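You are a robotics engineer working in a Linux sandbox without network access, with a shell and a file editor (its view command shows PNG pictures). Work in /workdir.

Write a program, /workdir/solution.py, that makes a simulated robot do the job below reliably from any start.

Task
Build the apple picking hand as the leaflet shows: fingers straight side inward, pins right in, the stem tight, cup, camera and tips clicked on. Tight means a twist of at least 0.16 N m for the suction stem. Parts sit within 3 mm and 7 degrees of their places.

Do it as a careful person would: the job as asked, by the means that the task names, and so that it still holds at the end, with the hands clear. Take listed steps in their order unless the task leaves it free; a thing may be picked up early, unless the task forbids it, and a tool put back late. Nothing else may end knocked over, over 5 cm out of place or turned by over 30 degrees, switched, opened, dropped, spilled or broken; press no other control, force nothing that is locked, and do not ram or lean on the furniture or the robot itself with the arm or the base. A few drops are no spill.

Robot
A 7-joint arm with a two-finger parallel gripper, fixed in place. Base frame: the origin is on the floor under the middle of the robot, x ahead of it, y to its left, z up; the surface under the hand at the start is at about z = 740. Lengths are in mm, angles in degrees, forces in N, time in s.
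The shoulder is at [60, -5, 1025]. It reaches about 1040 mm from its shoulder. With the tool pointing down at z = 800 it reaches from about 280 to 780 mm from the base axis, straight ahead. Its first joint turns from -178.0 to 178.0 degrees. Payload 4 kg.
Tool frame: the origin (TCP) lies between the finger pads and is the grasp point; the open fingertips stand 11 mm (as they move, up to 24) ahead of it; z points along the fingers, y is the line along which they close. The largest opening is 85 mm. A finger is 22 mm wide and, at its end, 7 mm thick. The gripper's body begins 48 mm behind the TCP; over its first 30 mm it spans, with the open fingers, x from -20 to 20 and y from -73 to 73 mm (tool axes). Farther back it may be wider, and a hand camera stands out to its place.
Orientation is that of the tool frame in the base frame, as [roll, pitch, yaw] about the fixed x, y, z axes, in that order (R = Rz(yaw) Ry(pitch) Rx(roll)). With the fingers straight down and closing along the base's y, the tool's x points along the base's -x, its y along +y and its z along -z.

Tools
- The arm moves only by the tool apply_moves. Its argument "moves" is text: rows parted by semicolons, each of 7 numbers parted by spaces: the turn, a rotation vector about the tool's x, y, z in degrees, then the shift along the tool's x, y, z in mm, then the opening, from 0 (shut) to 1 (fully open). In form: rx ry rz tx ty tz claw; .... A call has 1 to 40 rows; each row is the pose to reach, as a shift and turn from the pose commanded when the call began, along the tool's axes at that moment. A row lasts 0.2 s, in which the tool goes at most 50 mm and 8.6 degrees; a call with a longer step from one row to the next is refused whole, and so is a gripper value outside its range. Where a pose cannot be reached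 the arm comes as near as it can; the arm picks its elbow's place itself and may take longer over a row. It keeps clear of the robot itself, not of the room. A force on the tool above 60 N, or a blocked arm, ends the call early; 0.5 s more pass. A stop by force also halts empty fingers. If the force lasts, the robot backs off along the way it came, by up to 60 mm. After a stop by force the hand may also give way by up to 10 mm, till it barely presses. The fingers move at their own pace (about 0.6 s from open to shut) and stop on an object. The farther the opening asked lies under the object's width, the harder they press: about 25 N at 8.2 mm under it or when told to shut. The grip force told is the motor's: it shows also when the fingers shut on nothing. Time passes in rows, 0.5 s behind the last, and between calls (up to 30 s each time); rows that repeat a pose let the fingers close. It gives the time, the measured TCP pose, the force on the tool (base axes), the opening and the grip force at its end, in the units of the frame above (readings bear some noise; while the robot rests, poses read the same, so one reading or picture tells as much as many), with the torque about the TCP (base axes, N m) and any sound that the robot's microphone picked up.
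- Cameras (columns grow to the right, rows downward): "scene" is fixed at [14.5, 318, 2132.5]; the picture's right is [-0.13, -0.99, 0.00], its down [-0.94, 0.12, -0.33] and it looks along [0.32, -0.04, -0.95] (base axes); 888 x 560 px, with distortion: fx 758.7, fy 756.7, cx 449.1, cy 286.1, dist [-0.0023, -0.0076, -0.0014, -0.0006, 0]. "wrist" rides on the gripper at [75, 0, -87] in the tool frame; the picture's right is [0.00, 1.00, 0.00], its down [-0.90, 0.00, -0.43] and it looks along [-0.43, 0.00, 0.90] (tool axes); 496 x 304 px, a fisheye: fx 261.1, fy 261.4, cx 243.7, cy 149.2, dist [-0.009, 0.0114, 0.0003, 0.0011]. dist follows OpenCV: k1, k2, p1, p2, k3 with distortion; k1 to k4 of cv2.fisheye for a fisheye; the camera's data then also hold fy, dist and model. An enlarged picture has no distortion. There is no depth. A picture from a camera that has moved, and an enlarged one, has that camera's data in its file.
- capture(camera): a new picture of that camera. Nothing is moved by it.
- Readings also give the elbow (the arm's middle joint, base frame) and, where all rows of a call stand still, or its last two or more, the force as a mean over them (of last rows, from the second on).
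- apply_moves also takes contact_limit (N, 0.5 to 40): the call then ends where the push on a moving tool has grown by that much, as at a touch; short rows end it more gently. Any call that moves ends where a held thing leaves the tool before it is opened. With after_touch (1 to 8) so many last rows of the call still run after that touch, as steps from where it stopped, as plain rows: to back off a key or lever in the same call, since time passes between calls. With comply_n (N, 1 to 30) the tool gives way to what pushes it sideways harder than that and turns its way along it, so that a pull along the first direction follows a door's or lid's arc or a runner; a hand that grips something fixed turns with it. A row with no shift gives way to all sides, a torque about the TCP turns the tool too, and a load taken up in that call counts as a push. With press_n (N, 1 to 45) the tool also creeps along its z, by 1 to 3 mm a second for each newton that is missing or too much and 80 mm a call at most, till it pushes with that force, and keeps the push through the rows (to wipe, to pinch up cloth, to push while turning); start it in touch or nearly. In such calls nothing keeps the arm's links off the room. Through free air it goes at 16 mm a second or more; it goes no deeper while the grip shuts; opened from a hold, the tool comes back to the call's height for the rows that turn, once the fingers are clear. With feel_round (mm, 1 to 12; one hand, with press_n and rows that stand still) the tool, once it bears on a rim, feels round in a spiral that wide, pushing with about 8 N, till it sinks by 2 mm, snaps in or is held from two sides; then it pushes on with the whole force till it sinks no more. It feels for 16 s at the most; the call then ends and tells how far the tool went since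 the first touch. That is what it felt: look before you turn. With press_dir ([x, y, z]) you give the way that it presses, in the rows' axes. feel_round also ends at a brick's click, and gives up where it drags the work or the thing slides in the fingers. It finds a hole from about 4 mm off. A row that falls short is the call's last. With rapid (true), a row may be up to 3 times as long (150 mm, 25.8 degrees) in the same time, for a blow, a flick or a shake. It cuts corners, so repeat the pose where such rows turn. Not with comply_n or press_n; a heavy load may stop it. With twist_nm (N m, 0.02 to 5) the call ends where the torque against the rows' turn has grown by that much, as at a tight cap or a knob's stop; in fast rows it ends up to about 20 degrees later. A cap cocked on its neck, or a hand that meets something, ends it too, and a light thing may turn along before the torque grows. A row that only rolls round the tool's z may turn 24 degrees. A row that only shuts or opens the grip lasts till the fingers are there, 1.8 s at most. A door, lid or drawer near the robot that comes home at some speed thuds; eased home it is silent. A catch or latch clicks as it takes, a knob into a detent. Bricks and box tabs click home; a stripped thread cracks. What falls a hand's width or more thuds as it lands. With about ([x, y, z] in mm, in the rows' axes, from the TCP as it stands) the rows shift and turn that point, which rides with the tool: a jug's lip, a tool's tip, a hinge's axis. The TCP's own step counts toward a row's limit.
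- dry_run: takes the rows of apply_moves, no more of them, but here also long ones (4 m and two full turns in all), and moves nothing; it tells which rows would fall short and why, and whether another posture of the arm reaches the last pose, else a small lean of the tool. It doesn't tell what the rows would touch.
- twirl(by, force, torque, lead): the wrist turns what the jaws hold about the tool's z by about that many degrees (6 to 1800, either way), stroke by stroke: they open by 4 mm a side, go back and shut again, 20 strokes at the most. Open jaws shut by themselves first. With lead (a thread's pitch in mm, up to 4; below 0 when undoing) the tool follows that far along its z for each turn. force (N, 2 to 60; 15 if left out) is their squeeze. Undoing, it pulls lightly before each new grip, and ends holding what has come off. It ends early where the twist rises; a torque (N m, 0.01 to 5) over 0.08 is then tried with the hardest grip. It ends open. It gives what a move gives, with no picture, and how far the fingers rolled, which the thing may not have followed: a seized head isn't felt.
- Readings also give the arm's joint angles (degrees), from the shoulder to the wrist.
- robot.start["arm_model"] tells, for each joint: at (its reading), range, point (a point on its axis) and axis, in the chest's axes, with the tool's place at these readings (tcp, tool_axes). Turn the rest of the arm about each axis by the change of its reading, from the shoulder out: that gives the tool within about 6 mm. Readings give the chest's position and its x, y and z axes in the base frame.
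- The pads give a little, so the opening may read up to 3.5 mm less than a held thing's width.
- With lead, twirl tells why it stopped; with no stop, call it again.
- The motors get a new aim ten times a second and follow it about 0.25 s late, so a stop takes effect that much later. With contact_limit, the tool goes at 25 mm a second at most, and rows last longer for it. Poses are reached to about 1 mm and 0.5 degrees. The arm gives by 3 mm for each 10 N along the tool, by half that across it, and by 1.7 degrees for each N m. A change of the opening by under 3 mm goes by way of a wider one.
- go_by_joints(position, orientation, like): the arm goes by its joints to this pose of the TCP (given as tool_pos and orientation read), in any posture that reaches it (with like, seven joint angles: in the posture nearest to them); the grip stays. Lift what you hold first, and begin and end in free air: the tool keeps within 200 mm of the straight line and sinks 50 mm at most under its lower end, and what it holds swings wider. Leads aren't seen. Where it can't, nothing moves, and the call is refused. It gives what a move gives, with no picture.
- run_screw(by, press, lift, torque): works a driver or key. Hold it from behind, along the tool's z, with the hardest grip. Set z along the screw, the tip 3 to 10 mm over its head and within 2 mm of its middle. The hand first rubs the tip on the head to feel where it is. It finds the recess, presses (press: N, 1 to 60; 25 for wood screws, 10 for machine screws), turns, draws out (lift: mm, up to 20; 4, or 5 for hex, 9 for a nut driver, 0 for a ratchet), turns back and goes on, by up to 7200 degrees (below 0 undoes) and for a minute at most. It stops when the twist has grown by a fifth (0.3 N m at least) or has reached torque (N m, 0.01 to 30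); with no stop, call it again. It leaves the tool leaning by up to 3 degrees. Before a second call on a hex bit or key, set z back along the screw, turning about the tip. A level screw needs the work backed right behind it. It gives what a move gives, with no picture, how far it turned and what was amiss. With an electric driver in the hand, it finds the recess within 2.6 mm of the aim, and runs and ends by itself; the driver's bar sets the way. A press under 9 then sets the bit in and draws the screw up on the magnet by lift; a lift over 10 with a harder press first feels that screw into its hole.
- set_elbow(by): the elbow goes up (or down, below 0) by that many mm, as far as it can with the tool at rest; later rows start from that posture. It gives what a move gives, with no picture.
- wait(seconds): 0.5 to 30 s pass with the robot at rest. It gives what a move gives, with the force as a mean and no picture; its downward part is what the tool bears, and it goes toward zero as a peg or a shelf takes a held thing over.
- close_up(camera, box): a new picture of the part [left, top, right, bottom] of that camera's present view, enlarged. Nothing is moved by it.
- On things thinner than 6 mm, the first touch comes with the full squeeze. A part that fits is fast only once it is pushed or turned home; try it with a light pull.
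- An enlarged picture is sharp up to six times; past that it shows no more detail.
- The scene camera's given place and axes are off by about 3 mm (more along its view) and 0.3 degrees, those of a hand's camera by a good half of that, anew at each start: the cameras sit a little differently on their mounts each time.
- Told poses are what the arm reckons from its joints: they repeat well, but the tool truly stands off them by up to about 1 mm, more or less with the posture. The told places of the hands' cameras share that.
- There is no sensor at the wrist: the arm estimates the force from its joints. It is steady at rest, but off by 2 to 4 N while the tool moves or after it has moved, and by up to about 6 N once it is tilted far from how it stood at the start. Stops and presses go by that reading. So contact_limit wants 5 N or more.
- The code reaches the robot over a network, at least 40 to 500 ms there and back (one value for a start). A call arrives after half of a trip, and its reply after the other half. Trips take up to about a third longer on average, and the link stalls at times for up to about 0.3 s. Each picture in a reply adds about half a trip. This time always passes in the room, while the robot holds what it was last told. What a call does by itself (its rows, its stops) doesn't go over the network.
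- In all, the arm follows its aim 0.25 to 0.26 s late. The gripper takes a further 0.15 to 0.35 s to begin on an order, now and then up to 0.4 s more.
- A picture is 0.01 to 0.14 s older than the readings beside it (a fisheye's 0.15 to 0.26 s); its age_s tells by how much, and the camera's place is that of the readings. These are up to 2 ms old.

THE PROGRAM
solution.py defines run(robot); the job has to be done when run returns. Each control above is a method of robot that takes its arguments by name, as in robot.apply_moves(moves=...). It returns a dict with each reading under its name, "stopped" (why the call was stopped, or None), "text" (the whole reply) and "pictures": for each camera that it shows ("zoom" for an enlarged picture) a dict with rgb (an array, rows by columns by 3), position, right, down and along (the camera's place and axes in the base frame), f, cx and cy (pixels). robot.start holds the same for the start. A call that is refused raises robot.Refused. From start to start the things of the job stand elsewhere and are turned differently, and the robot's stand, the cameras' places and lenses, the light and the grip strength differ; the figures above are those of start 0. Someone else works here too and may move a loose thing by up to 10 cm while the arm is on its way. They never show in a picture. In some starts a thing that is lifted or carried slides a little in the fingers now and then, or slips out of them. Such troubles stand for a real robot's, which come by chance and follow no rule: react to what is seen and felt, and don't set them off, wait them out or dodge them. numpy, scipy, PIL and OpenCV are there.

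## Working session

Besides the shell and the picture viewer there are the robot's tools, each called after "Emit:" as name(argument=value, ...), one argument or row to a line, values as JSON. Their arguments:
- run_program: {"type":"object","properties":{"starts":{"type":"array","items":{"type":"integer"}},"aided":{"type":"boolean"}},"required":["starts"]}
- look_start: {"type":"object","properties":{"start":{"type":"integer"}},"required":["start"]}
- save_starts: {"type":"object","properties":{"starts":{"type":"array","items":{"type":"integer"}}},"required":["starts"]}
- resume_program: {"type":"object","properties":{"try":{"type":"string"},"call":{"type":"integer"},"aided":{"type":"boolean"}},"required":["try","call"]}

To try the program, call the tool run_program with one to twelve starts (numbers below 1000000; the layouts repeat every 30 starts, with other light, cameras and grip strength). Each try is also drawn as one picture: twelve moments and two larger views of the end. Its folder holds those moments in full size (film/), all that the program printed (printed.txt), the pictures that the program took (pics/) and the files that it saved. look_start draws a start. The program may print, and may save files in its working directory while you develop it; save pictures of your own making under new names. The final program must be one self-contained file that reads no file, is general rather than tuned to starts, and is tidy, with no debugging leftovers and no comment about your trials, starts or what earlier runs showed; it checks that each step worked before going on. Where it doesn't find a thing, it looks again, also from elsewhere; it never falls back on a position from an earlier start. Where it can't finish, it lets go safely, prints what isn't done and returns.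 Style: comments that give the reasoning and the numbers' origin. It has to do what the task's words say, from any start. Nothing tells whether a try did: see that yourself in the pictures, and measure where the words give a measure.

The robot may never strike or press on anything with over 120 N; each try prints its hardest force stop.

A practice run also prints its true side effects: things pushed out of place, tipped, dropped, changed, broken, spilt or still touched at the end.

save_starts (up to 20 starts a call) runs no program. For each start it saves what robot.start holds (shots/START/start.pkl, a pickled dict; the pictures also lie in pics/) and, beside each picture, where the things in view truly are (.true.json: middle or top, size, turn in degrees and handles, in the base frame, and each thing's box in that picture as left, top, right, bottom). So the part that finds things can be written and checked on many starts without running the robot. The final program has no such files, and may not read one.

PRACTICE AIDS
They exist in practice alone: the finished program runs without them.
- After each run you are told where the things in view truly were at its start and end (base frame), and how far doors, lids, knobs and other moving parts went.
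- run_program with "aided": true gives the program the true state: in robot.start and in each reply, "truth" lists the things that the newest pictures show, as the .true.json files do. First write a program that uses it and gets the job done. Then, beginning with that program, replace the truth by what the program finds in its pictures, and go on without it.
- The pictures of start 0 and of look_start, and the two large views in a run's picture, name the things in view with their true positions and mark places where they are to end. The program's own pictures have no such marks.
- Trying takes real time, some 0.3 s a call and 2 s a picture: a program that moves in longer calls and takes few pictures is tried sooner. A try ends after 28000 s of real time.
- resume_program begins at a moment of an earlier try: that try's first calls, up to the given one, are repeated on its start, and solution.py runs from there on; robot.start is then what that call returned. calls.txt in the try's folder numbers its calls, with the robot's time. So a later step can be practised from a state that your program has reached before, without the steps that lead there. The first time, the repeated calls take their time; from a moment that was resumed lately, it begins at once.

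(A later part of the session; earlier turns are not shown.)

```bash
cd /workdir/dev; cat src/50_arm.py src/60_plan.py
```

```text
# --------------------------------------------------------------------------------------
# The arm.
# --------------------------------------------------------------------------------------
SHOULDER = np.array([60.0, 0.0, 1025.0])
UPPER_ARM, FOREARM, HAND = 420.8, 314.4, 309.5      # between the joints, from the arm model
FULL_OPENING = 85.0
GIVE = np.array([0.15, 0.15, 0.3])                  # mm per N along the tool's axes, as told
OUTWARD_DOWN = frame(-Y, -Z, np.zeros(3))           # fingers down, camera away from the robot
WIDE = (104, 10, 384, 290)                          # boxes of the hand camera: the surroundings,
NEAR = (144, 60, 344, 260)                          # and the held part with its seat


class Trouble(Exception):
    """A step didn't go as planned; a fresh look and another try may mend it."""


class Failure(Exception):
    """The job can't go on."""


def wrist_of(poses):
    """The wrist's centre as seen from the shoulder."""
    return poses[..., :3, 3] - HAND * poses[..., :3, 2] - SHOULDER


def twist(poses, axis, zero):
    """How far the tool is rolled from direction zero once its z is swung onto axis."""
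    x, z = poses[..., :3, 0], poses[..., :3, 2]
    x = x - (z + axis) * (dot(x, axis) / (1.000001 + dot(z, axis)))[..., None]
    return np.degrees(np.arctan2(dot(x, np.cross(zero, axis)), dot(x, zero)))


def outward(points):
    return unit((points - SHOULDER) * (1, 1, 0))


def roll_of(poses):
    """The camera's bearing: 0 is away from the robot. The last joint can't take it through 180."""
    return twist(poses, -Z, outward(poses[..., :3, 3]))


def upright_tool(point, roll):
    return shift(point) @ turn(Z * (heading(point - SHOULDER) + roll)) @ OUTWARD_DOWN


def strain(poses):
    """How awkward tool poses are for the arm with its elbow up; infinite near a joint's limit."""
    z, wrist = poses[..., :3, 2], wrist_of(poses)
    span, out = np.linalg.norm(wrist, axis=-1), unit(wrist * (1, 1, 0))
    at_wrist = np.arccos(np.clip((FOREARM ** 2 + span ** 2 - UPPER_ARM ** 2) / (2 * FOREARM * span), -1, 1))
    dip = (np.arcsin(wrist[..., 2] / span) - at_wrist)[..., None]
    forearm, side = out * np.cos(dip) + Z * np.sin(dip), np.cross(Z, out)
    above = np.cross(forearm, side)
    fifth = np.degrees(np.arctan2(dot(z, side), np.maximum(np.abs(dot(z, above)), 0.3)))
    sixth = np.degrees(np.arccos(np.clip(dot(z, forearm), -1, 1)))
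    seventh = np.maximum(np.abs(twist(poses, forearm, above) + fifth), np.abs(roll_of(poses)))
    tilt = np.degrees(np.arccos(np.clip(-z[..., 2], -1, 1)))
    radius = np.linalg.norm(wrist[..., :2], axis=-1)
    cost = np.zeros(span.shape)
    # Each measure: where it begins to cost, the excess that costs 1, and where it is ruled out.
    for measure, easy, dear, limit in ((seventh, 115, 30, 183), (sixth, 100, 8, 113), (tilt, 0, 30, 63),
                                       (span, 685, 20, 724), (-span, -310, 25, -265), (-radius, -250, 30, -200)):
        cost += np.where(measure > limit, np.inf, (np.maximum(measure - easy, 0) / dear) ** 2)
    return cost


def within_reach(pose):
    """The pose, leant about its TCP as far as it takes to keep the elbow a little bent."""
    side = np.cross(Z, outward(pose[:3, 3]))
    for _ in range(60):
        if np.linalg.norm(wrist_of(pose)) <= 725:
            break
        pose = turn_about(pose[:3, 3], -side) @ pose
    return pose


def crossing(a, b, last_joint):
    """Poses from a (left out) to b that go round the shoulder and never turn the camera past the robot.

    The tool passes through upright halfway, so that the wrist's joints don't wind up over time.
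    """
    ends = []
    for pose in (a, b):
        arm = pose[:3, 3] - SHOULDER
        lean = turn_of(turn(-Z * heading(arm)) @ pose @ inverse(turn(Z * roll_of(pose)) @ OUTWARD_DOWN))
        ends.append([heading(arm), np.hypot(*arm[:2]), arm[2], roll_of(pose), *lean])
    ends[0][3] = last_joint + wrap(ends[0][3] - last_joint)     # near 180 only the joint tells the side
    straighten = min(1.0, apart(a, b)[1] / 60)
    way = [a]
    for t in np.linspace(0, 1, 121)[1:]:
        bearing, radius, height, roll, *lean = np.array([1 - t, t]) @ ends
        lean = np.array(lean) * (1 - straighten * np.sin(np.pi * t))
        way.append(within_reach(shift(SHOULDER) @ turn(Z * bearing) @ shift((radius, 0, height))
                                @ turn(lean) @ turn(Z * roll) @ OUTWARD_DOWN))
    rows = [a]
    for pose, following in zip(way[1:], way[2:]):
        length, angle = apart(rows[-1], following)
        if length > 40 or angle > 7:
            rows += between(rows[-1], pose, 40)
    return (rows + between(rows[-1], b, 40))[1:]


def hand_bodies(tool, opening):
    return [Body(jaws_shape(round(opening)), tool), Body(WRIST, tool)]


LIMBS = [Shape([lathe((60, -60), (60, length + 50), sides=12)], spacing=50) for length in (UPPER_ARM, FOREARM)]


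class Arm:
    """The robot in terms of poses. Rows count from the commanded pose, which is kept in aim."""

    def __init__(self, robot):
        self.robot, self.sounds = robot, []
        self.note(robot.start)
        self.aim, self.opening, self.tare = self.pose, min(self.width, FULL_OPENING), self.force
        self.mount = inverse(self.pose) @ self.camera_pose(robot.start['pictures']['wrist'])

    @staticmethod
    def camera_pose(picture):
        pose = shift(picture['position'])
        pose[:3, :3] = Rotation.from_matrix(np.c_[picture['right'], picture['down'], picture['along']]).as_matrix()
        return pose

    def note(self, reply):
        self.pose = shift(reply['tool_pos'])
        self.pose[:3, :3] = Rotation.from_euler('xyz', reply['orientation'], degrees=True).as_matrix()
        self.width, self.squeeze = reply['grip_width'], reply['finger_force']
        self.force = np.array(reply['ft_force'], float)
        self.joints, self.elbow = np.array(reply['joint angles']), np.array(reply['elbow'])
        if reply.get('heard'):
            self.sounds.append(str(reply['heard']))

    def call(self, control, **arguments):
        try:
            reply = getattr(self.robot, control)(**arguments)
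        except self.robot.Refused as refusal:
            raise Trouble(f'{control} was refused: {refusal}') from None
        if 'tool_pos' in reply:
            self.note(reply)
        return reply

    def reckon_aim(self):
        """After the robot has moved by itself: the aim is off the pose by the arm's give under its load."""
        load = (self.force - self.tare) @ self.pose[:3, :3]
        self.aim = self.pose @ shift(-GIVE * load)

    def rows(self, poses):
        steps = [inverse(self.aim) @ pose for pose in poses]
        return ';'.join(' '.join(f'{n:.3f}' for n in (*turn_of(step), *step[:3, 3], self.opening / FULL_OPENING))
                        for step in steps)

    def follow(self, poses, **limits):
        """Go through the poses, a row each. Gives the reason if the robot stopped short."""
        poses = [*poses, poses[-1]]
        for first in range(0, len(poses), 20):      # 20 rows keep a call's turn under half a turn
            rows = poses[first:first + 20]
            stopped = self.call('apply_moves', moves=self.rows(rows), **limits)['stopped']
            if stopped:
                self.reckon_aim()
                return stopped
            self.aim = rows[-1]
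        return None

    def move(self, poses, **limits):
        """Follow poses through free air."""
        stopped = self.follow(poses, **limits)
        if stopped:
            raise Trouble('the arm ' + stopped.split(';')[0])
        # Friction leaves the tool up to 0.5 mm off its aim at random; what is left is my own error.
        length, angle = apart(self.aim, self.pose)
        self.aim, self.tare = blend(self.aim, self.pose, 1.0 if length > 1.5 or angle > 1 else 0.5), self.force

    def go(self, goal, step=25.0, **limits):
        self.move(between(self.aim, goal, step), **limits)

    def grip(self, opening):
        self.opening = float(np.clip(opening, 0, FULL_OPENING))
        for _ in range(3):      # now and then the gripper begins so late that the call is over
            self.follow([self.aim])
            if abs(self.width - self.opening) < 1.5 or (self.width > self.opening and self.squeeze > 0.6):
                break

    def press(self, direction, force, **options):
        """Push along a direction of the base frame, then take the load off without drawing back."""
        self.call('apply_moves', moves=self.rows([self.aim] * 8), press_n=force,
                  press_dir=[float(n) for n in direction @ self.aim[:3, :3]], **options)
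        self.reckon_aim()
        pressed = self.pose
        self.follow(between(self.aim, pressed, 5))
        return pressed

    def unwind(self, point):
        """Go by the joints to point, fingers down, in the posture that strain assumes."""
        wrist = wrist_of(upright_tool(point, 0))
        span = np.linalg.norm(wrist)
        at_shoulder = np.arccos((UPPER_ARM ** 2 + span ** 2 - FOREARM ** 2) / (2 * UPPER_ARM * span))
        second = np.degrees(np.arccos(wrist[2] / span) - at_shoulder)
        fourth = np.degrees(np.arccos((span ** 2 - UPPER_ARM ** 2 - FOREARM ** 2) / (2 * UPPER_ARM * FOREARM)))
        roll = np.clip(self.joints[6], -120, 120)
        angles = Rotation.from_matrix(upright_tool(point, roll)[:3, :3]).as_euler('xyz', degrees=True)
        like = (heading(wrist), second, 0, fourth, 0, 180 - second - fourth, roll)
        self.call('go_by_joints', position=[float(n) for n in point], orientation=[float(n) for n in angles],
                  like=[float(n) for n in like])
        self.aim, self.tare = self.pose, self.force

    @property
    def wound_up(self):
        """Whether the elbow has drifted to one side, or the wrist has turned over."""
        side = unit(np.cross(Z, wrist_of(self.pose)))
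        return abs((self.elbow - SHOULDER) @ side) > 120 or abs(self.joints[2]) > 80 or abs(self.joints[4]) > 130

    def hand_view(self, box):
        picture = self.call('close_up', camera='wrist', box=list(box))['pictures']['zoom']
        return View(picture, self.pose @ self.mount, hand_bodies(self.pose, self.width)[:1])

    def scene_view(self, box):
        picture = self.call('close_up', camera='scene', box=[int(n) for n in box])['pictures']['zoom']
        limbs = [Body(limb, shift(self.elbow) @ turn(turn_onto(Z, end - self.elbow)))
                 for limb, end in zip(LIMBS, (SHOULDER, SHOULDER + wrist_of(self.pose)))]
        return View(picture, self.camera_pose(picture), hand_bodies(self.pose, self.width) + limbs)

    def calibrate_camera(self):
        """The hand camera sits a few mm off its told place; the pads in its picture show by how much."""
        view = self.hand_view(WIDE)
        view.screens, jaws = [], Body(jaws_shape(round(self.width, 1)), self.pose)
        right, down, along = view.pose[:3, :3].T
        start = view.sweep(jaws.shape, [shift(along * depth) @ jaws.pose for depth in range(-6, 7, 2)],
                           grid(6, 0.4, right, down), [])
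        jaws.pose = view.fit(jaws, [], (2, 2, 3, 0.1, 0.1, 0.15), view.pose, start)
        if view.match(jaws, []) < SURE:
            return False
        self.mount = inverse(jaws.pose) @ view.pose
        return True


# --------------------------------------------------------------------------------------
# Planning: a grasp has to suit both where the part is and where it goes.
# --------------------------------------------------------------------------------------
STAND_OFF = 50.0        # the hand waits this far back from a grasp: clear of the part, which is mid-picture
MARGINS = (6, 2, 0.8)   # from loose neighbours: roomy if it can be had, at the least the error of a look
SNUG = 1.2              # from the table and from what the part sits in, which are measured closely
RAKE_DEPTH = 2.0        # under the point of touch: by the arm's give that makes about 6 N
LEANS = (0, 6, 12, 18, 24, 31, 40, 50, 60, 70, 80, 90)

# A place for a part: its pose there, the ways out (lists of shifts), what it sits in, its seat.
Berth = collections.namedtuple('Berth', 'pose exits host seat')
# The part's pose in the tool frame, its width between the pads, and how poor a hold that is.
Grasp = collections.namedtuple('Grasp', 'hold width cost')
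# The tool's pose at a berth, the part's way out, and how wide the jaws may open there.
Visit = collections.namedtuple('Visit', 'berth tool exit opening cost')
# Which part to take, by what grasp and visit, and the berth to bring it to.
Plan = collections.namedtuple('Plan', 'part grasp visit goal')


@functools.lru_cache(maxsize=None)
def grasps_of(kind):
    """All ways to hold a part: the hand leans about the line along which the pads close."""
    grasps = []
    for (number, (grip, width, floor)), lean, side, across, rise in itertools.product(
            enumerate([*kind.grips, *kind.hauls]), LEANS, (1, -1), (11, 7.5, 4.5), (0, 3, 7)):
        haul = number >= len(kind.grips)
        held = place(inverse(grip), kind.shape.corners)[:, 2].max() - floor - rise
        if held < 5 or (lean, side, across) == (0, -1, 11) or (haul and (rise or lean not in (0, 31, 60, 90))):
            continue
        cost = (4 if haul else 0.3 * number) + (11 - across) ** 2 / 20 + rise / 3
        sin, cos = np.sin(np.radians(lean)) + 1e-9, np.cos(np.radians(lean)) + 1e-9
        # The pads' leading corner reaches past the part's axis by across, and the axis leaves the
        # pads, by their end or by their side, at the grip's floor. The corner is rounded by 5 mm.
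        across = max(across, 4.5 + 5 * (sin + cos - 1))
        abreast = np.array([side * (11 - across * cos), 0, fingertip(width) - across * sin])
        inside = min(across * sin / cos, (22 - across * cos) / sin)
        hold = frame(Y, np.array([side * sin, 0, -cos]), abreast) @ shift(-Z * (inside + floor + rise))
        grasps.append(Grasp(hold @ inverse(grip), width, cost))
    # The jaws must not meet a wider stretch of the part first.
    return [grasp for grasp in grasps
            if not Body(kind.shape, grasp.hold).touches(Body(jaws_shape(grasp.width + 3), np.eye(4)), 0)]


def socket_berth(kind, pose, host, seat=None):
    """A part leaves a seat or a slot along its axis; a pin must also clear the finger's bulge."""
    depth = (host.kind if seat is None else kind).depth + (14 if kind is PIN else 8)
    return Berth(pose, [[pose[:3, 2] * depth]], host, seat)


class Planner:
    def __init__(self, world, arm):
        self.world, self.arm = world, arm

    def clear(self, bodies, obstacles, margin, host=None):
        def room(thing):
            return min(margin, SNUG) if host is not None and host in (thing, thing.host) else margin

        return (all(body.heights.min() > self.world.table + min(margin, SNUG) for body in bodies)
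                and not any(body.touches(thing, room(thing)) for body in bodies for thing in obstacles))

    def table_berth(self, pose):
        """From the table a part goes straight up, or first out from under the palm's rim."""
        away = unit((pose[:3, 3] - self.world.palm.pose[:3, 3]) * (1, 1, 0))
        return Berth(pose, [[30 * Z]] + [[3 * Z + out * away, 30 * Z + out * away] for out in (15, 35)], None, None)

    def berth_of(self, part):
        if part.host is None:
            return self.table_berth(part.pose)
        return socket_berth(part.kind, part.pose, part.host, part.seat)

    def seat_pose(self, kind, seat):
        """A tip's seat is its finger's stud, which the play in the socket lets stand up to 3 mm off."""
        if kind is TIP:
            number = next(n for n, other in enumerate(TIP.seats) if other is seat)
            return self.world.seated(FINGER.seats[number]).pose @ inverse(FINGER.seats[number]) @ seat
        return self.world.palm.pose @ seat

    def free_spots(self, obstacles):
        """The three roomiest spots within easy reach. Lying between things, they are on the table."""
        middles = np.array([thing.middle for thing in obstacles if thing.score >= SURE or thing.kind not in PARTS])
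        spots = np.vstack([(a + b) / 2 for a, b in itertools.combinations([*middles, *self.world.vacated], 2)]
                          + self.world.vacated) * (1, 1, 0) + Z * self.world.table
        taken = np.vstack([place(thing.pose, thing.shape.probes[::3]) for thing in obstacles])
        room = np.linalg.norm(spots[:, None, :2] - taken[:, :2], axis=2).min(axis=1)
        merit = np.minimum(room, 110) - 0.2 * np.abs(np.linalg.norm((spots - SHOULDER)[:, :2], axis=1) - 520)
        chosen = []
        for spot in spots[np.argsort(-merit)]:
            if all(np.linalg.norm(spot - other) > 80 for other in chosen):
                chosen.append(spot)
        return chosen[:3]

    def seat_berth(self, kind, seat):
        return socket_berth(kind, self.seat_pose(kind, seat), self.world.palm, seat)

    def free_seats(self, kind):
        return [self.seat_berth(kind, seat) for seat in self.world.free_seats(kind)]

    def free_slots(self, kind):
        """Fingers can't stand on the table, but they can in their rack."""
        rack = self.world.one(FINGER_RACK)
        poses = [rack.pose @ slot for slot in rack.kind.slots] if rack and kind is FINGER else []
        return [socket_berth(kind, pose, rack) for pose in poses
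                if all(apart(pose, other.pose)[0] > 20 for other in self.world.loose(kind))]

    def stopovers(self, kind, obstacles):
        """Lists of berths from which a new grasp can do better, the handiest first."""
        yield self.free_slots(kind)
        for rest, spot in itertools.product(kind.rests, self.free_spots(obstacles)):
            # Laid crosswise to the arm, a part can be taken from either end with the camera either way.
            standing = rest[2, 2] > 0.98
            poses = [shift(spot + Z * (0 if standing else 3))
                     @ turn(Z * (heading(spot - SHOULDER) + yaw - heading(rest[:3, 2]))) @ rest
                     for yaw in ((0, 45, 90, 135) if standing and not kind.round else (100, 260))]
            yield [self.table_berth(pose) for pose in poses
                   if not any(Body(kind.shape, pose).touches(thing, 10) for thing in obstacles)]

    def options(self, kind, grasp, berths):
        """(cost, berth, tool pose) for all the poses within the arm's range, the cheapest first."""
        if not berths:
            return []
        tools = np.array([berth.pose for berth in berths])[:, None] @ kind.twins @ inverse(grasp.hold)
        lifted = np.array([shift(berth.exits[0][-1]) for berth in berths])[:, None] @ tools
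        costs = np.max([strain(poses) for poses in (tools, tools @ shift(-STAND_OFF * Z), lifted)], axis=0)
        # The root makes a plan stick once the hand has turned to it.
        costs += 0.3 * np.linalg.norm(tools[..., :3, :3] - self.arm.pose[:3, :3], axis=(-1, -2)) ** 0.5
        return sorted(((costs[at], berths[at[0]], tools[at]) for at in zip(*np.nonzero(np.isfinite(costs)))),
                      key=lambda option: option[0])

    def visit(self, kind, grasp, options, obstacles, margin, budget=np.inf):
        """The first of the options at which the hand, open or holding the part, comes and goes freely."""
        def and_above(pose):
            return [pose] + [within_reach(shift(Z * up) @ pose) for up in (35, 70, 110, 150)]

        def hand_clear(poses, opening):
            return all(self.clear(hand_bodies(pose, opening), obstacles, margin, berth.host) for pose in poses)

        def exit_clear(exit):
            poses = [shift(exit[0] / 2) @ tool, shift(exit[0]) @ tool, *and_above(shift(exit[-1]) @ tool)]
            in_the_way = [thing for thing in obstacles if berth.host is None or berth.host not in (thing, thing.host)]
            return hand_clear(poses, grasp.width) and not any(
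                Body(kind.shape, pose @ grasp.hold).touches(thing, margin - 3) for pose in poses for thing in in_the_way)

        for cost, berth, tool in options:
            if cost >= budget:
                break
            if not hand_clear([tool], grasp.width):
                continue
            way_in = [tool, tool @ shift(-Z * STAND_OFF / 2), *and_above(tool @ shift(-Z * STAND_OFF))]
            spare = next((spare for spare in (16, 8) if hand_clear(way_in, grasp.width + spare)), None)
            exit = spare and next((exit for exit in berth.exits if exit_clear(exit)), None)
            if exit:
                return Visit(berth, tool, exit, grasp.width + spare, cost)
        return None

    def carry(self, part, berths, obstacles):
        """The cheapest plan that takes a part to one of these berths, or None."""
        kind, grasps = part.kind, grasps_of(part.kind)
        starts = [self.options(kind, grasp, [self.berth_of(part)]) for grasp in grasps]
        ends = [here and self.options(kind, grasp, berths) for grasp, here in zip(grasps, starts)]
        # A tight fit costs as much as leaning by 35 degrees at both ends.
        bounds = sorted((grasps[n].cost + starts[n][0][0] + ends[n][0][0] + 3 * tight, n, tight)
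                        for n in range(len(grasps)) if ends[n] for tight in range(len(MARGINS)))
        best, least = None, np.inf
        for bound, n, tight in bounds:
            if bound >= least:
                break
            spent = grasps[n].cost + 3 * tight
            first = self.visit(kind, grasps[n], starts[n], obstacles, MARGINS[tight], least - spent - ends[n][0][0])
            second = first and self.visit(kind, grasps[n], ends[n], obstacles, MARGINS[tight], least - spent - first.cost)
            if second:
                best, least = Plan(part, grasps[n], first, second.berth), spent + first.cost + second.cost
        return best

    def plan(self, part):
        """What to carry where, so that this part gets to a seat or at least a step nearer; else None."""
        kind, world = part.kind, self.world
        obstacles = world.besides(part)
        plan = self.carry(part, self.free_seats(kind), obstacles)
        if plan is None and kind is FINGER:
            # A hand that has to lean to reach the rack can't serve the far socket. A finger that is
            # in already can be taken upright, though, and so move over to make room.
            for other in filter(None, map(world.seated, kind.seats)):
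                if plan is None and self.carry(part, [self.seat_berth(kind, other.seat)],
                                               [thing for thing in obstacles if thing is not other]):
                    plan = self.carry(other, self.free_seats(kind), world.besides(other))
        return plan or self.detour(part, obstacles)

    def revise(self, plan):
        """The same plan for a part that has been seen anew, as long as the hand all but fits; else None."""
        part = plan.part
        options = [option for option in self.options(part.kind, plan.grasp, [self.berth_of(part)])
                   if apart(option[2], plan.visit.tool)[1] < 7]
        visit = self.visit(part.kind, plan.grasp, options, self.world.besides(part), -1)
        return visit and plan._replace(visit=visit._replace(opening=plan.visit.opening))

    def detour(self, part, obstacles):
        """A plan that lays a part anew, if it can be had so that the next grasp gets it further."""
        kind, fallback = part.kind, None
        for berths in self.stopovers(kind, obstacles):
            berths = [berth for berth in berths if sum(apart(berth.pose, part.pose)) > 40]
            while plan := self.carry(part, berths, obstacles):
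                laid = Thing(kind, plan.goal.pose, 0.0)
                laid.pose = shift(Z * (self.world.table - laid.heights.min())) @ laid.pose
                if plan.goal.host or self.carry(laid, self.free_seats(kind) + self.free_slots(kind), obstacles):
                    return plan
                fallback, berths = fallback or plan, [berth for berth in berths if berth is not plan.goal]
        return fallback

    def rake(self, part):
        """A tool pose with the shut fingers on a hemmed-in part, and the shift that draws it toward the open."""
        obstacles, corners = self.world.besides(part), part.shape.painted_corners
        plumb = place(part.pose, (corners.min(0) + corners.max(0)) / 2) + Z * np.arange(0, 60, 0.5)[:, None]
        top = plumb[part.hides(plumb, plumb[-1] + 100 * Z, grow=0).argmin()]
        taken = np.vstack([place(thing.pose, thing.shape.probes) for thing in obstacles])
        taken = taken[taken[:, 2] > part.heights.min() - 1]
        for way in sorted(ring(30, 0, sides=24), key=lambda way: -np.linalg.norm((taken - top - way)[:, :2], axis=1).min()):
            if any(Body(part.shape, shift(share * way + 2 * Z) @ part.pose).touches(thing, -2)
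                   for share in (0.3, 0.6, 1) for thing in obstacles):
                continue
            for tilt, roll in itertools.product((0, 25, 50), sorted(range(-150, 151, 30), key=abs)):
                tool = turn_about(top, tilt * np.cross(Z, unit(way))) @ upright_tool(top, roll)
                tool = shift(top - outermost(place(tool, jaws_shape(0).painted_corners), -Z) - RAKE_DEPTH * Z) @ tool
                poses = [shift(share * way + up * Z) @ tool @ shift(-back * Z) for share in (0, 0.5, 1)
                         for back, up in ((0, 0), (STAND_OFF / 2, 0), (STAND_OFF, 0), (STAND_OFF, 40), (STAND_OFF, 90))]
                if np.isfinite(strain(np.array(poses[:3]))).all() and all(
                        self.clear(hand_bodies(pose, 0), obstacles, -RAKE_DEPTH) for pose in poses):
                    return tool, way
        raise Trouble(f'the hand has no room at the {part.kind.name}')

    def put(self, kind, grasp, goal):
        """The visit that sets the held part down: at goal if the grasp still allows it; with no goal, aside."""
        def choices():
            if goal is not None:
                yield [goal if goal.seat is None else self.seat_berth(kind, goal.seat)]
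                yield self.free_seats(kind)
            yield from self.stopovers(kind, self.world.things)
            # If it can't be set on a side of its own, it is lowered to the table just as it hangs.
            tools = [upright_tool(spot, roll) for spot in self.free_spots(self.world.things) for roll in (0, 90)]
            hanging = Body(kind.shape, upright_tool(np.zeros(3), 0) @ grasp.hold)
            rise = max(-hanging.heights.min(), fingertip(grasp.width) + 2)
            yield [self.table_berth(shift(rise * Z) @ tool @ grasp.hold) for tool in tools]

        for berths in choices():
            options = self.options(kind, grasp, berths)
            # The last margin lets a part that has slid a little still go in.
            for margin in (*MARGINS, -1.5):
                visit = self.visit(kind, grasp, options, self.world.things, margin)
                if visit:
                    return visit
        raise Trouble(f'there is no room to put the {kind.name} down')

    def route(self, goal, opening, load=()):
        """Poses that take the hand, with the bodies in load (tool frame), up, across and down to goal."""
        def bodies(tool):
            return hand_bodies(tool, opening) + [Body(body.shape, tool @ body.pose) for body in load]

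        def raised(tool, floor):
            return within_reach(shift(Z * max(0, floor - min(body.heights.min() for body in bodies(tool)))) @ tool)

        start, things = self.arm.aim, self.world.things
        length, angle = apart(start, goal)
        direct = between(start, goal, 15)
        if length < 8 and angle < 6:
            return direct
        if length < 140 and angle < 35 and all(self.clear(bodies(pose), things, 5) for pose in direct):
            return direct
        # Loose things may have been moved unseen, so the hand crosses above the tallest of them.
        lowest = max([self.world.table + 45] + [thing.heights.max() for thing in things
                                                if thing.kind not in (PALM, LEAFLET) and thing.seat is None]) + 18
        for floor in lowest + np.arange(0, 260, 25):
            up, over = raised(start, floor), raised(goal, floor)
            across = crossing(up, over, self.arm.joints[6])
            halves = [blend(a, b, 0.5) for a, b in zip([up, *across], across)]
            if all(self.clear(bodies(pose), things, 12) for pose in across + halves):
                return between(start, up, 25) + across + between(over, goal, 25)
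        raise Trouble('there is no clear way for the hand')
```

```bash
cd /workdir/dev; sed -n 1,290p src/70_task.py
```

```text
# --------------------------------------------------------------------------------------
# The job.
# --------------------------------------------------------------------------------------
TOUCH = 7.0         # N: just over the force reading's error in motion
PRESS = 14.0        # N: enough for the clicks; from about 20 N the parts slide between the pads
SHOVE = 25.0        # N: with the shut fingers, for a part that stands proud
HOME = 1.2          # mm: a part this near its seat is in; the task allows 3
ASKEW = 5.0         # degrees: the task allows 7
TIGHT = 0.22        # N m: a good third over the 0.16 that is asked for
PITCH = 1.5         # mm a turn, of the stem's thread


class Builder:
    def __init__(self, robot):
        self.arm, self.world = Arm(robot), World()
        self.planner = Planner(self.world, self.arm)
        scene = robot.start['pictures']['scene']
        self.whole_scene = View(scene, Arm.camera_pose(scene), [])
        self.scene_error, self.done = np.zeros(3), []
        self.kind = self.grasp = self.goal = None       # of the part in the hand
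        self.wary = False       # whether the present part has given trouble, and so may lie anyhow
        self.fumbles = 0        # grasps in a row that came to nothing
        self.pin_lifts = collections.deque((-0.3, -0.8, 0.2))       # mm: heights to try in a post's hole

    # ---- getting about and looking ----

    def travel(self, goal):
        arm = self.arm
        load = [Body(self.kind.shape, self.grasp.hold)] if self.grasp else []
        for fell_short in (False, True):
            if fell_short or (arm.wound_up and apart(arm.pose, goal)[0] > 140):
                self.unwind()
            arm.move(self.planner.route(goal, arm.width, load))
            length, angle = apart(arm.pose, goal)
            if length < 6 and angle < 3:
                return
        raise Trouble('the arm fell short of its goal')

    @contextlib.contextmanager
    def venture(self):
        """Work close to things from the present pose, and come back to it if there is trouble."""
        haven = self.arm.aim
        try:
            yield
        except Trouble:
            self.arm.follow(between(self.arm.aim, haven, 8))
            raise

    def unwind(self):
        """Put the arm's posture right. The hand may swing for that, so it first rises over the leaflet."""
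        point = (SHOULDER + 420 * outward(self.arm.pose[:3, 3])) * (1, 1, 0) + Z * (self.world.table + 340)
        above = within_reach(shift(Z * (point[2] - self.arm.pose[2, 3])) @ self.arm.aim)
        self.arm.move(between(self.arm.aim, above, 40))
        with contextlib.suppress(Trouble):      # rows still work in an odd posture, if not everywhere
            self.arm.unwind(point)

    def look(self):
        view = self.arm.hand_view(WIDE)
        self.world.update(view)
        return view

    def hover(self, point, height=170, roll=None):
        """Go above a point, which the hand camera then has near the middle of its picture."""
        roll = np.clip(roll_of(self.arm.pose), -120, 120) if roll is None else roll
        radius = np.clip(np.linalg.norm((point - SHOULDER)[:2]), 290, 800)
        for up in range(height, 420, 25):
            spot = (SHOULDER + radius * outward(point)) * (1, 1, 0) + Z * (self.world.table + up)
            pose = within_reach(upright_tool(spot, roll))
            if self.planner.clear(hand_bodies(pose, FULL_OPENING), self.world.things, 20):
                break
        self.travel(pose)
        if self.arm.opening < 50:
            self.arm.grip(60)

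    def scene_view(self, point, half_width):
        whole = self.whole_scene
        half = np.minimum(half_width * whole.scale(point) * whole.size / whole.size[0], whole.size / 2)
        centre = np.clip(whole.project(point), half, whole.size - half)
        view = self.arm.scene_view((*(centre - half), *(centre + half)))
        view.pose = shift(self.scene_error) @ view.pose
        return view

    def lookouts(self, near):
        """Points from above which the hand camera covers the table, the nearest first."""
        points = [SHOULDER + place(turn(Z * np.clip(heading(near - SHOULDER) + bearing, -75, 75)), radius * X)
                  for radius, bearings in ((450, (-50, 0, 50)), (720, (-45, -15, 15, 45))) for bearing in bearings]
        return sorted(points, key=lambda point: np.linalg.norm((point - self.arm.pose[:3, 3])[:2]))

    def step_aside(self):
        """Draw the arm back to one side and then the other, first away from the scene camera."""
        ahead = self.world.palm.middle - SHOULDER
        away = -1 if np.cross(ahead, self.whole_scene.eye - SHOULDER)[2] > 0 else 1
        for side in (away, -away):
            bearing = np.clip(heading(ahead) + side * 60, -70, 70)      # a mast may stand beside the robot
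            with contextlib.suppress(Trouble):
                self.hover(SHOULDER + place(turn(Z * bearing), 300 * X), 320)
            yield

    def overlook(self):
        view = self.scene_view(self.world.palm.middle - 60 * outward(self.world.palm.middle), 640)
        self.world.update(view)
        return view

    def glimpses_of_palm(self):
        """Where the palm seems to be: by the scene camera, and failing that from over the table."""
        yield self.world.find_palm(self.scene_view(self.arm.pose[:3, 3], 2000))
        for point in self.lookouts(self.arm.pose[:3, 3]):
            with contextlib.suppress(Trouble):
                self.hover(point, 320, roll=0)
            yield self.world.find_palm(self.scene_view(point, 2000))
            yield self.world.find_palm(self.arm.hand_view(WIDE))

    def survey(self):
        """Find the kit from above, then measure the palm closely with the hand camera."""
        world = self.world
        self.unwind()
        for guess in filter(None, self.glimpses_of_palm()):
            world.things, leaflets = [guess], []
            for _ in itertools.chain([None], self.step_aside()):
                leaflets.append(world.find_leaflet(self.scene_view(guess.middle, 900)))
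                world.things = world.besides(world.one(LEAFLET)) + [max(leaflets, key=lambda thing: thing.score)]
                self.overlook()
                if world.one(LEAFLET).score > 0.5 and all(map(world.one, (*PARTS, FINGER_RACK, PIN_RACK, HOLDER))):
                    break
            for roll in (None, -90, 90):
                with contextlib.suppress(Trouble):
                    self.hover(guess.middle, 200, roll)
                if not self.arm.calibrate_camera():
                    continue
                view = self.arm.hand_view(WIDE)
                palm, before = world.find_palm(view), guess.pose
                if palm:
                    world.anchor_palm(view.fit(palm, [], (3, 3, 5, 0.01, 0.01, 2)))
                    guess.score, self.scene_error = palm.score, (guess.pose - before)[:3, 3]
                    world.update(view)
                    return
        raise Trouble('the palm was not found')

    def study(self, kind, spot):
        """Look at a spot from above, and from two more sides unless that settles it. Gives the part there."""
        world, views, first = self.world, [], np.clip(roll_of(self.arm.pose), -120, 120)
        for roll in [first] + sorted((-115, 0, 115), key=lambda roll: abs(roll - first))[1:]:
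            self.hover(spot, roll=roll)
            views.append(self.look())
            seen = [part for part in world.loose(kind) if part.view is views[-1]]
            part = min(seen, key=lambda part: np.linalg.norm(part.middle - spot), default=None)
            if part and (part.settled if self.wary else part.score >= SURE):
                if np.linalg.norm(part.middle - spot) < 40 or not world.missing(kind):
                    return part
        return world.find_tumbled(views, kind, spot)

    def leads(self, kind):
        """Lists of spots where a missing part may be. Each further list takes a wider search."""
        world = self.world
        yield [part.middle for part in world.loose(kind) if part.score < SURE]
        self.hover(self.arm.pose[:3, 3], 220)
        yield world.hints(self.look(), kind)
        for _ in self.step_aside():
            yield world.hints(self.overlook(), kind)
        for fixture in filter(None, map(world.one, (PALM, FINGER_RACK, PIN_RACK, HOLDER))):
            yield [fixture.middle]
        # From beside the palm the camera sees in under its disc.
        for point in [*place(world.palm.pose, ring(110, 0, sides=4)), *self.lookouts(world.palm.middle)]:
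            with contextlib.suppress(Trouble):
                self.hover(point, 220, np.clip(wrap(heading(point - world.palm.middle) - heading(point - SHOULDER)), -120, 120))
            yield world.hints(self.look(), kind)

    def muster(self, kind):
        """Search until all the parts of this kind are known: one that has fallen may lie in the way."""
        studied = []
        for spots in self.leads(kind):
            for spot in spots:
                if self.world.missing(kind) and all(np.linalg.norm((spot - old)[:2]) > 20 for old in studied):
                    studied.append(spot)
                    self.study(kind, spot)
            if not self.world.missing(kind):
                return

    def locate(self, kind):
        """A part of this kind that is not yet done with, just seen by the hand camera."""
        for _ in range(4):
            self.muster(kind)
            parts = [part for part in self.world.things if part.kind is kind and part.score >= SURE and not part.checked]
            if not parts:
                break
            # Strays go first, then the nearer parts: that leaves room to lean the hand toward the farther ones.
            part = min(parts, key=lambda part: (part.seat is None, part.host is not None,
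                                                np.linalg.norm(part.middle - SHOULDER)))
            part = part if part.seat is not None else self.study(kind, part.middle)
            if part:
                return part
        raise Failure(f'no {kind.name} was found')

    # ---- taking a part ----

    def take(self, part):
        arm, kind, plan = self.arm, part.kind, None
        for looks in range(5):
            # Looks from two sides differ by a millimetre, and each might favour a grasp from the other.
            plan = (looks > 1 and self.planner.revise(plan._replace(part=part))) or self.planner.plan(part)
            if part.host is None and (plan is None or self.fumbles > 1):
                return self.rake(part)
            if plan is None:
                raise Trouble(f'the hand has no room to take the {kind.name}')
            part, grasp, visit, self.goal = plan
            ready = visit.tool @ shift(-STAND_OFF * Z)
            length, angle = apart(arm.pose, ready)
            if length < 7 and angle < 5:
                break
            arm.grip(visit.opening)
            self.travel(ready)
            self.look()
            if part not in self.world.things:
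                near = [other for other in self.world.loose(kind) if np.linalg.norm(other.middle - part.middle) < 15]
                if not near:
                    raise Trouble(f'the {kind.name} is no longer where it was')
                part = near[0]
        else:
            self.fumbles += 1
            raise Trouble(f'the looks at the {kind.name} do not agree')
        if arm.opening != visit.opening:
            arm.grip(visit.opening)
        arm.go(ready)
        self.fumbles += 1
        part.doubt()
        with self.venture():
            arm.go(visit.tool, step=5, contact_limit=TOUCH + 2)
            closing, racked = arm.pose, part.host is not None and part.host.kind is PIN_RACK
            if racked:
                self.draw_pin(part, visit)
            arm.grip(0)
            if not -4 < arm.width - grasp.width < 3:        # the pads give by up to 3.5 mm
                arm.grip(visit.opening)
                raise Trouble(f'the jaws did not close on the {kind.name}')
        # The pads centre the part between them and square it up; along them it stays as it stood.
        slip = (inverse(closing) @ visit.tool)[:3, 3] * (1, 0, 1)
        self.kind, self.grasp, self.fumbles = kind, grasp._replace(hold=shift(slip) @ grasp.hold), 0
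        self.world.things.remove(part)
        if part.host is None:
            self.world.vacated.append(part.middle)
        for offset in () if racked else visit.exit:
            arm.go(shift(offset) @ closing, step=6)

    def rake(self, part):
        """Draw a part that the jaws can't get round toward the open, with the shut fingers' ends."""
        arm, self.fumbles = self.arm, 0
        part.doubt()
        tool, way = self.planner.rake(part)
        arm.grip(0)
        self.travel(tool @ shift(-STAND_OFF * Z))
        arm.follow(between(arm.aim, tool, 4), contact_limit=TOUCH)
        bearing = shift(-RAKE_DEPTH * Z) @ arm.press(-Z, TOUCH)
        # It goes slowly, lest a round part roll off.
        arm.follow([bearing] + between(bearing, shift(way) @ bearing, 2), contact_limit=2 * TOUCH)
        arm.go(arm.aim @ shift(-STAND_OFF * Z), step=10)
        self.wary = True

    def draw_pin(self, pin, visit):
        """Draw a pin out of its post.

        The rack is so light that any rub drags it along; it then cocks on the pin and locks.
        So the pin is levelled, which gives it 0.5 mm of play all round. Until only its point is
        in, it is held with a mere 4 N, which lets it yield as much again.
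        """
        arm, rack, closing = self.arm, pin.host, self.arm.pose
        way_out = -rack.pose[:3, 0] * np.linalg.norm(visit.exit[0])
        level = turn_about(place(pin.pose, PIN.depth / 2 * Z), turn_onto(pin.pose[:3, 2], way_out)) @ closing
        level = shift(Z * self.pin_lifts[0]) @ level
        arm.grip(PIN.grips[0][1] - 1.5)
        arm.move([level] + between(level, shift(22 * unit(way_out)) @ level, 3))
        arm.opening = 0
        arm.go(shift(way_out) @ level, step=3)
        moved = self.world.refine(arm.hand_view(WIDE), rack, [], reach=36, yaws=range(-8, 9, 2))
        dragged = (moved.pose @ inverse(rack.pose) @ pin.pose - pin.pose)[:3, 3]
        if moved.score > LIKELY and (way_out - dragged) @ unit(way_out) < PIN.depth - 2:
            arm.go(level, step=5)
            arm.grip(visit.opening)
            self.pin_lifts.rotate(-1)
            raise Trouble('the pin took its rack along')

    def check_grip(self):
        if self.grasp and self.arm.width < self.grasp.width - 7:
            self.arm.grip(self.grasp.width + 8)
            self.grasp = None
            raise Trouble(f'the {self.kind.name} slipped out of the fingers')

    def sight_held(self, view):
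        """Measure how the part sits in the jaws: it can slide along the pads and turn between them."""
```

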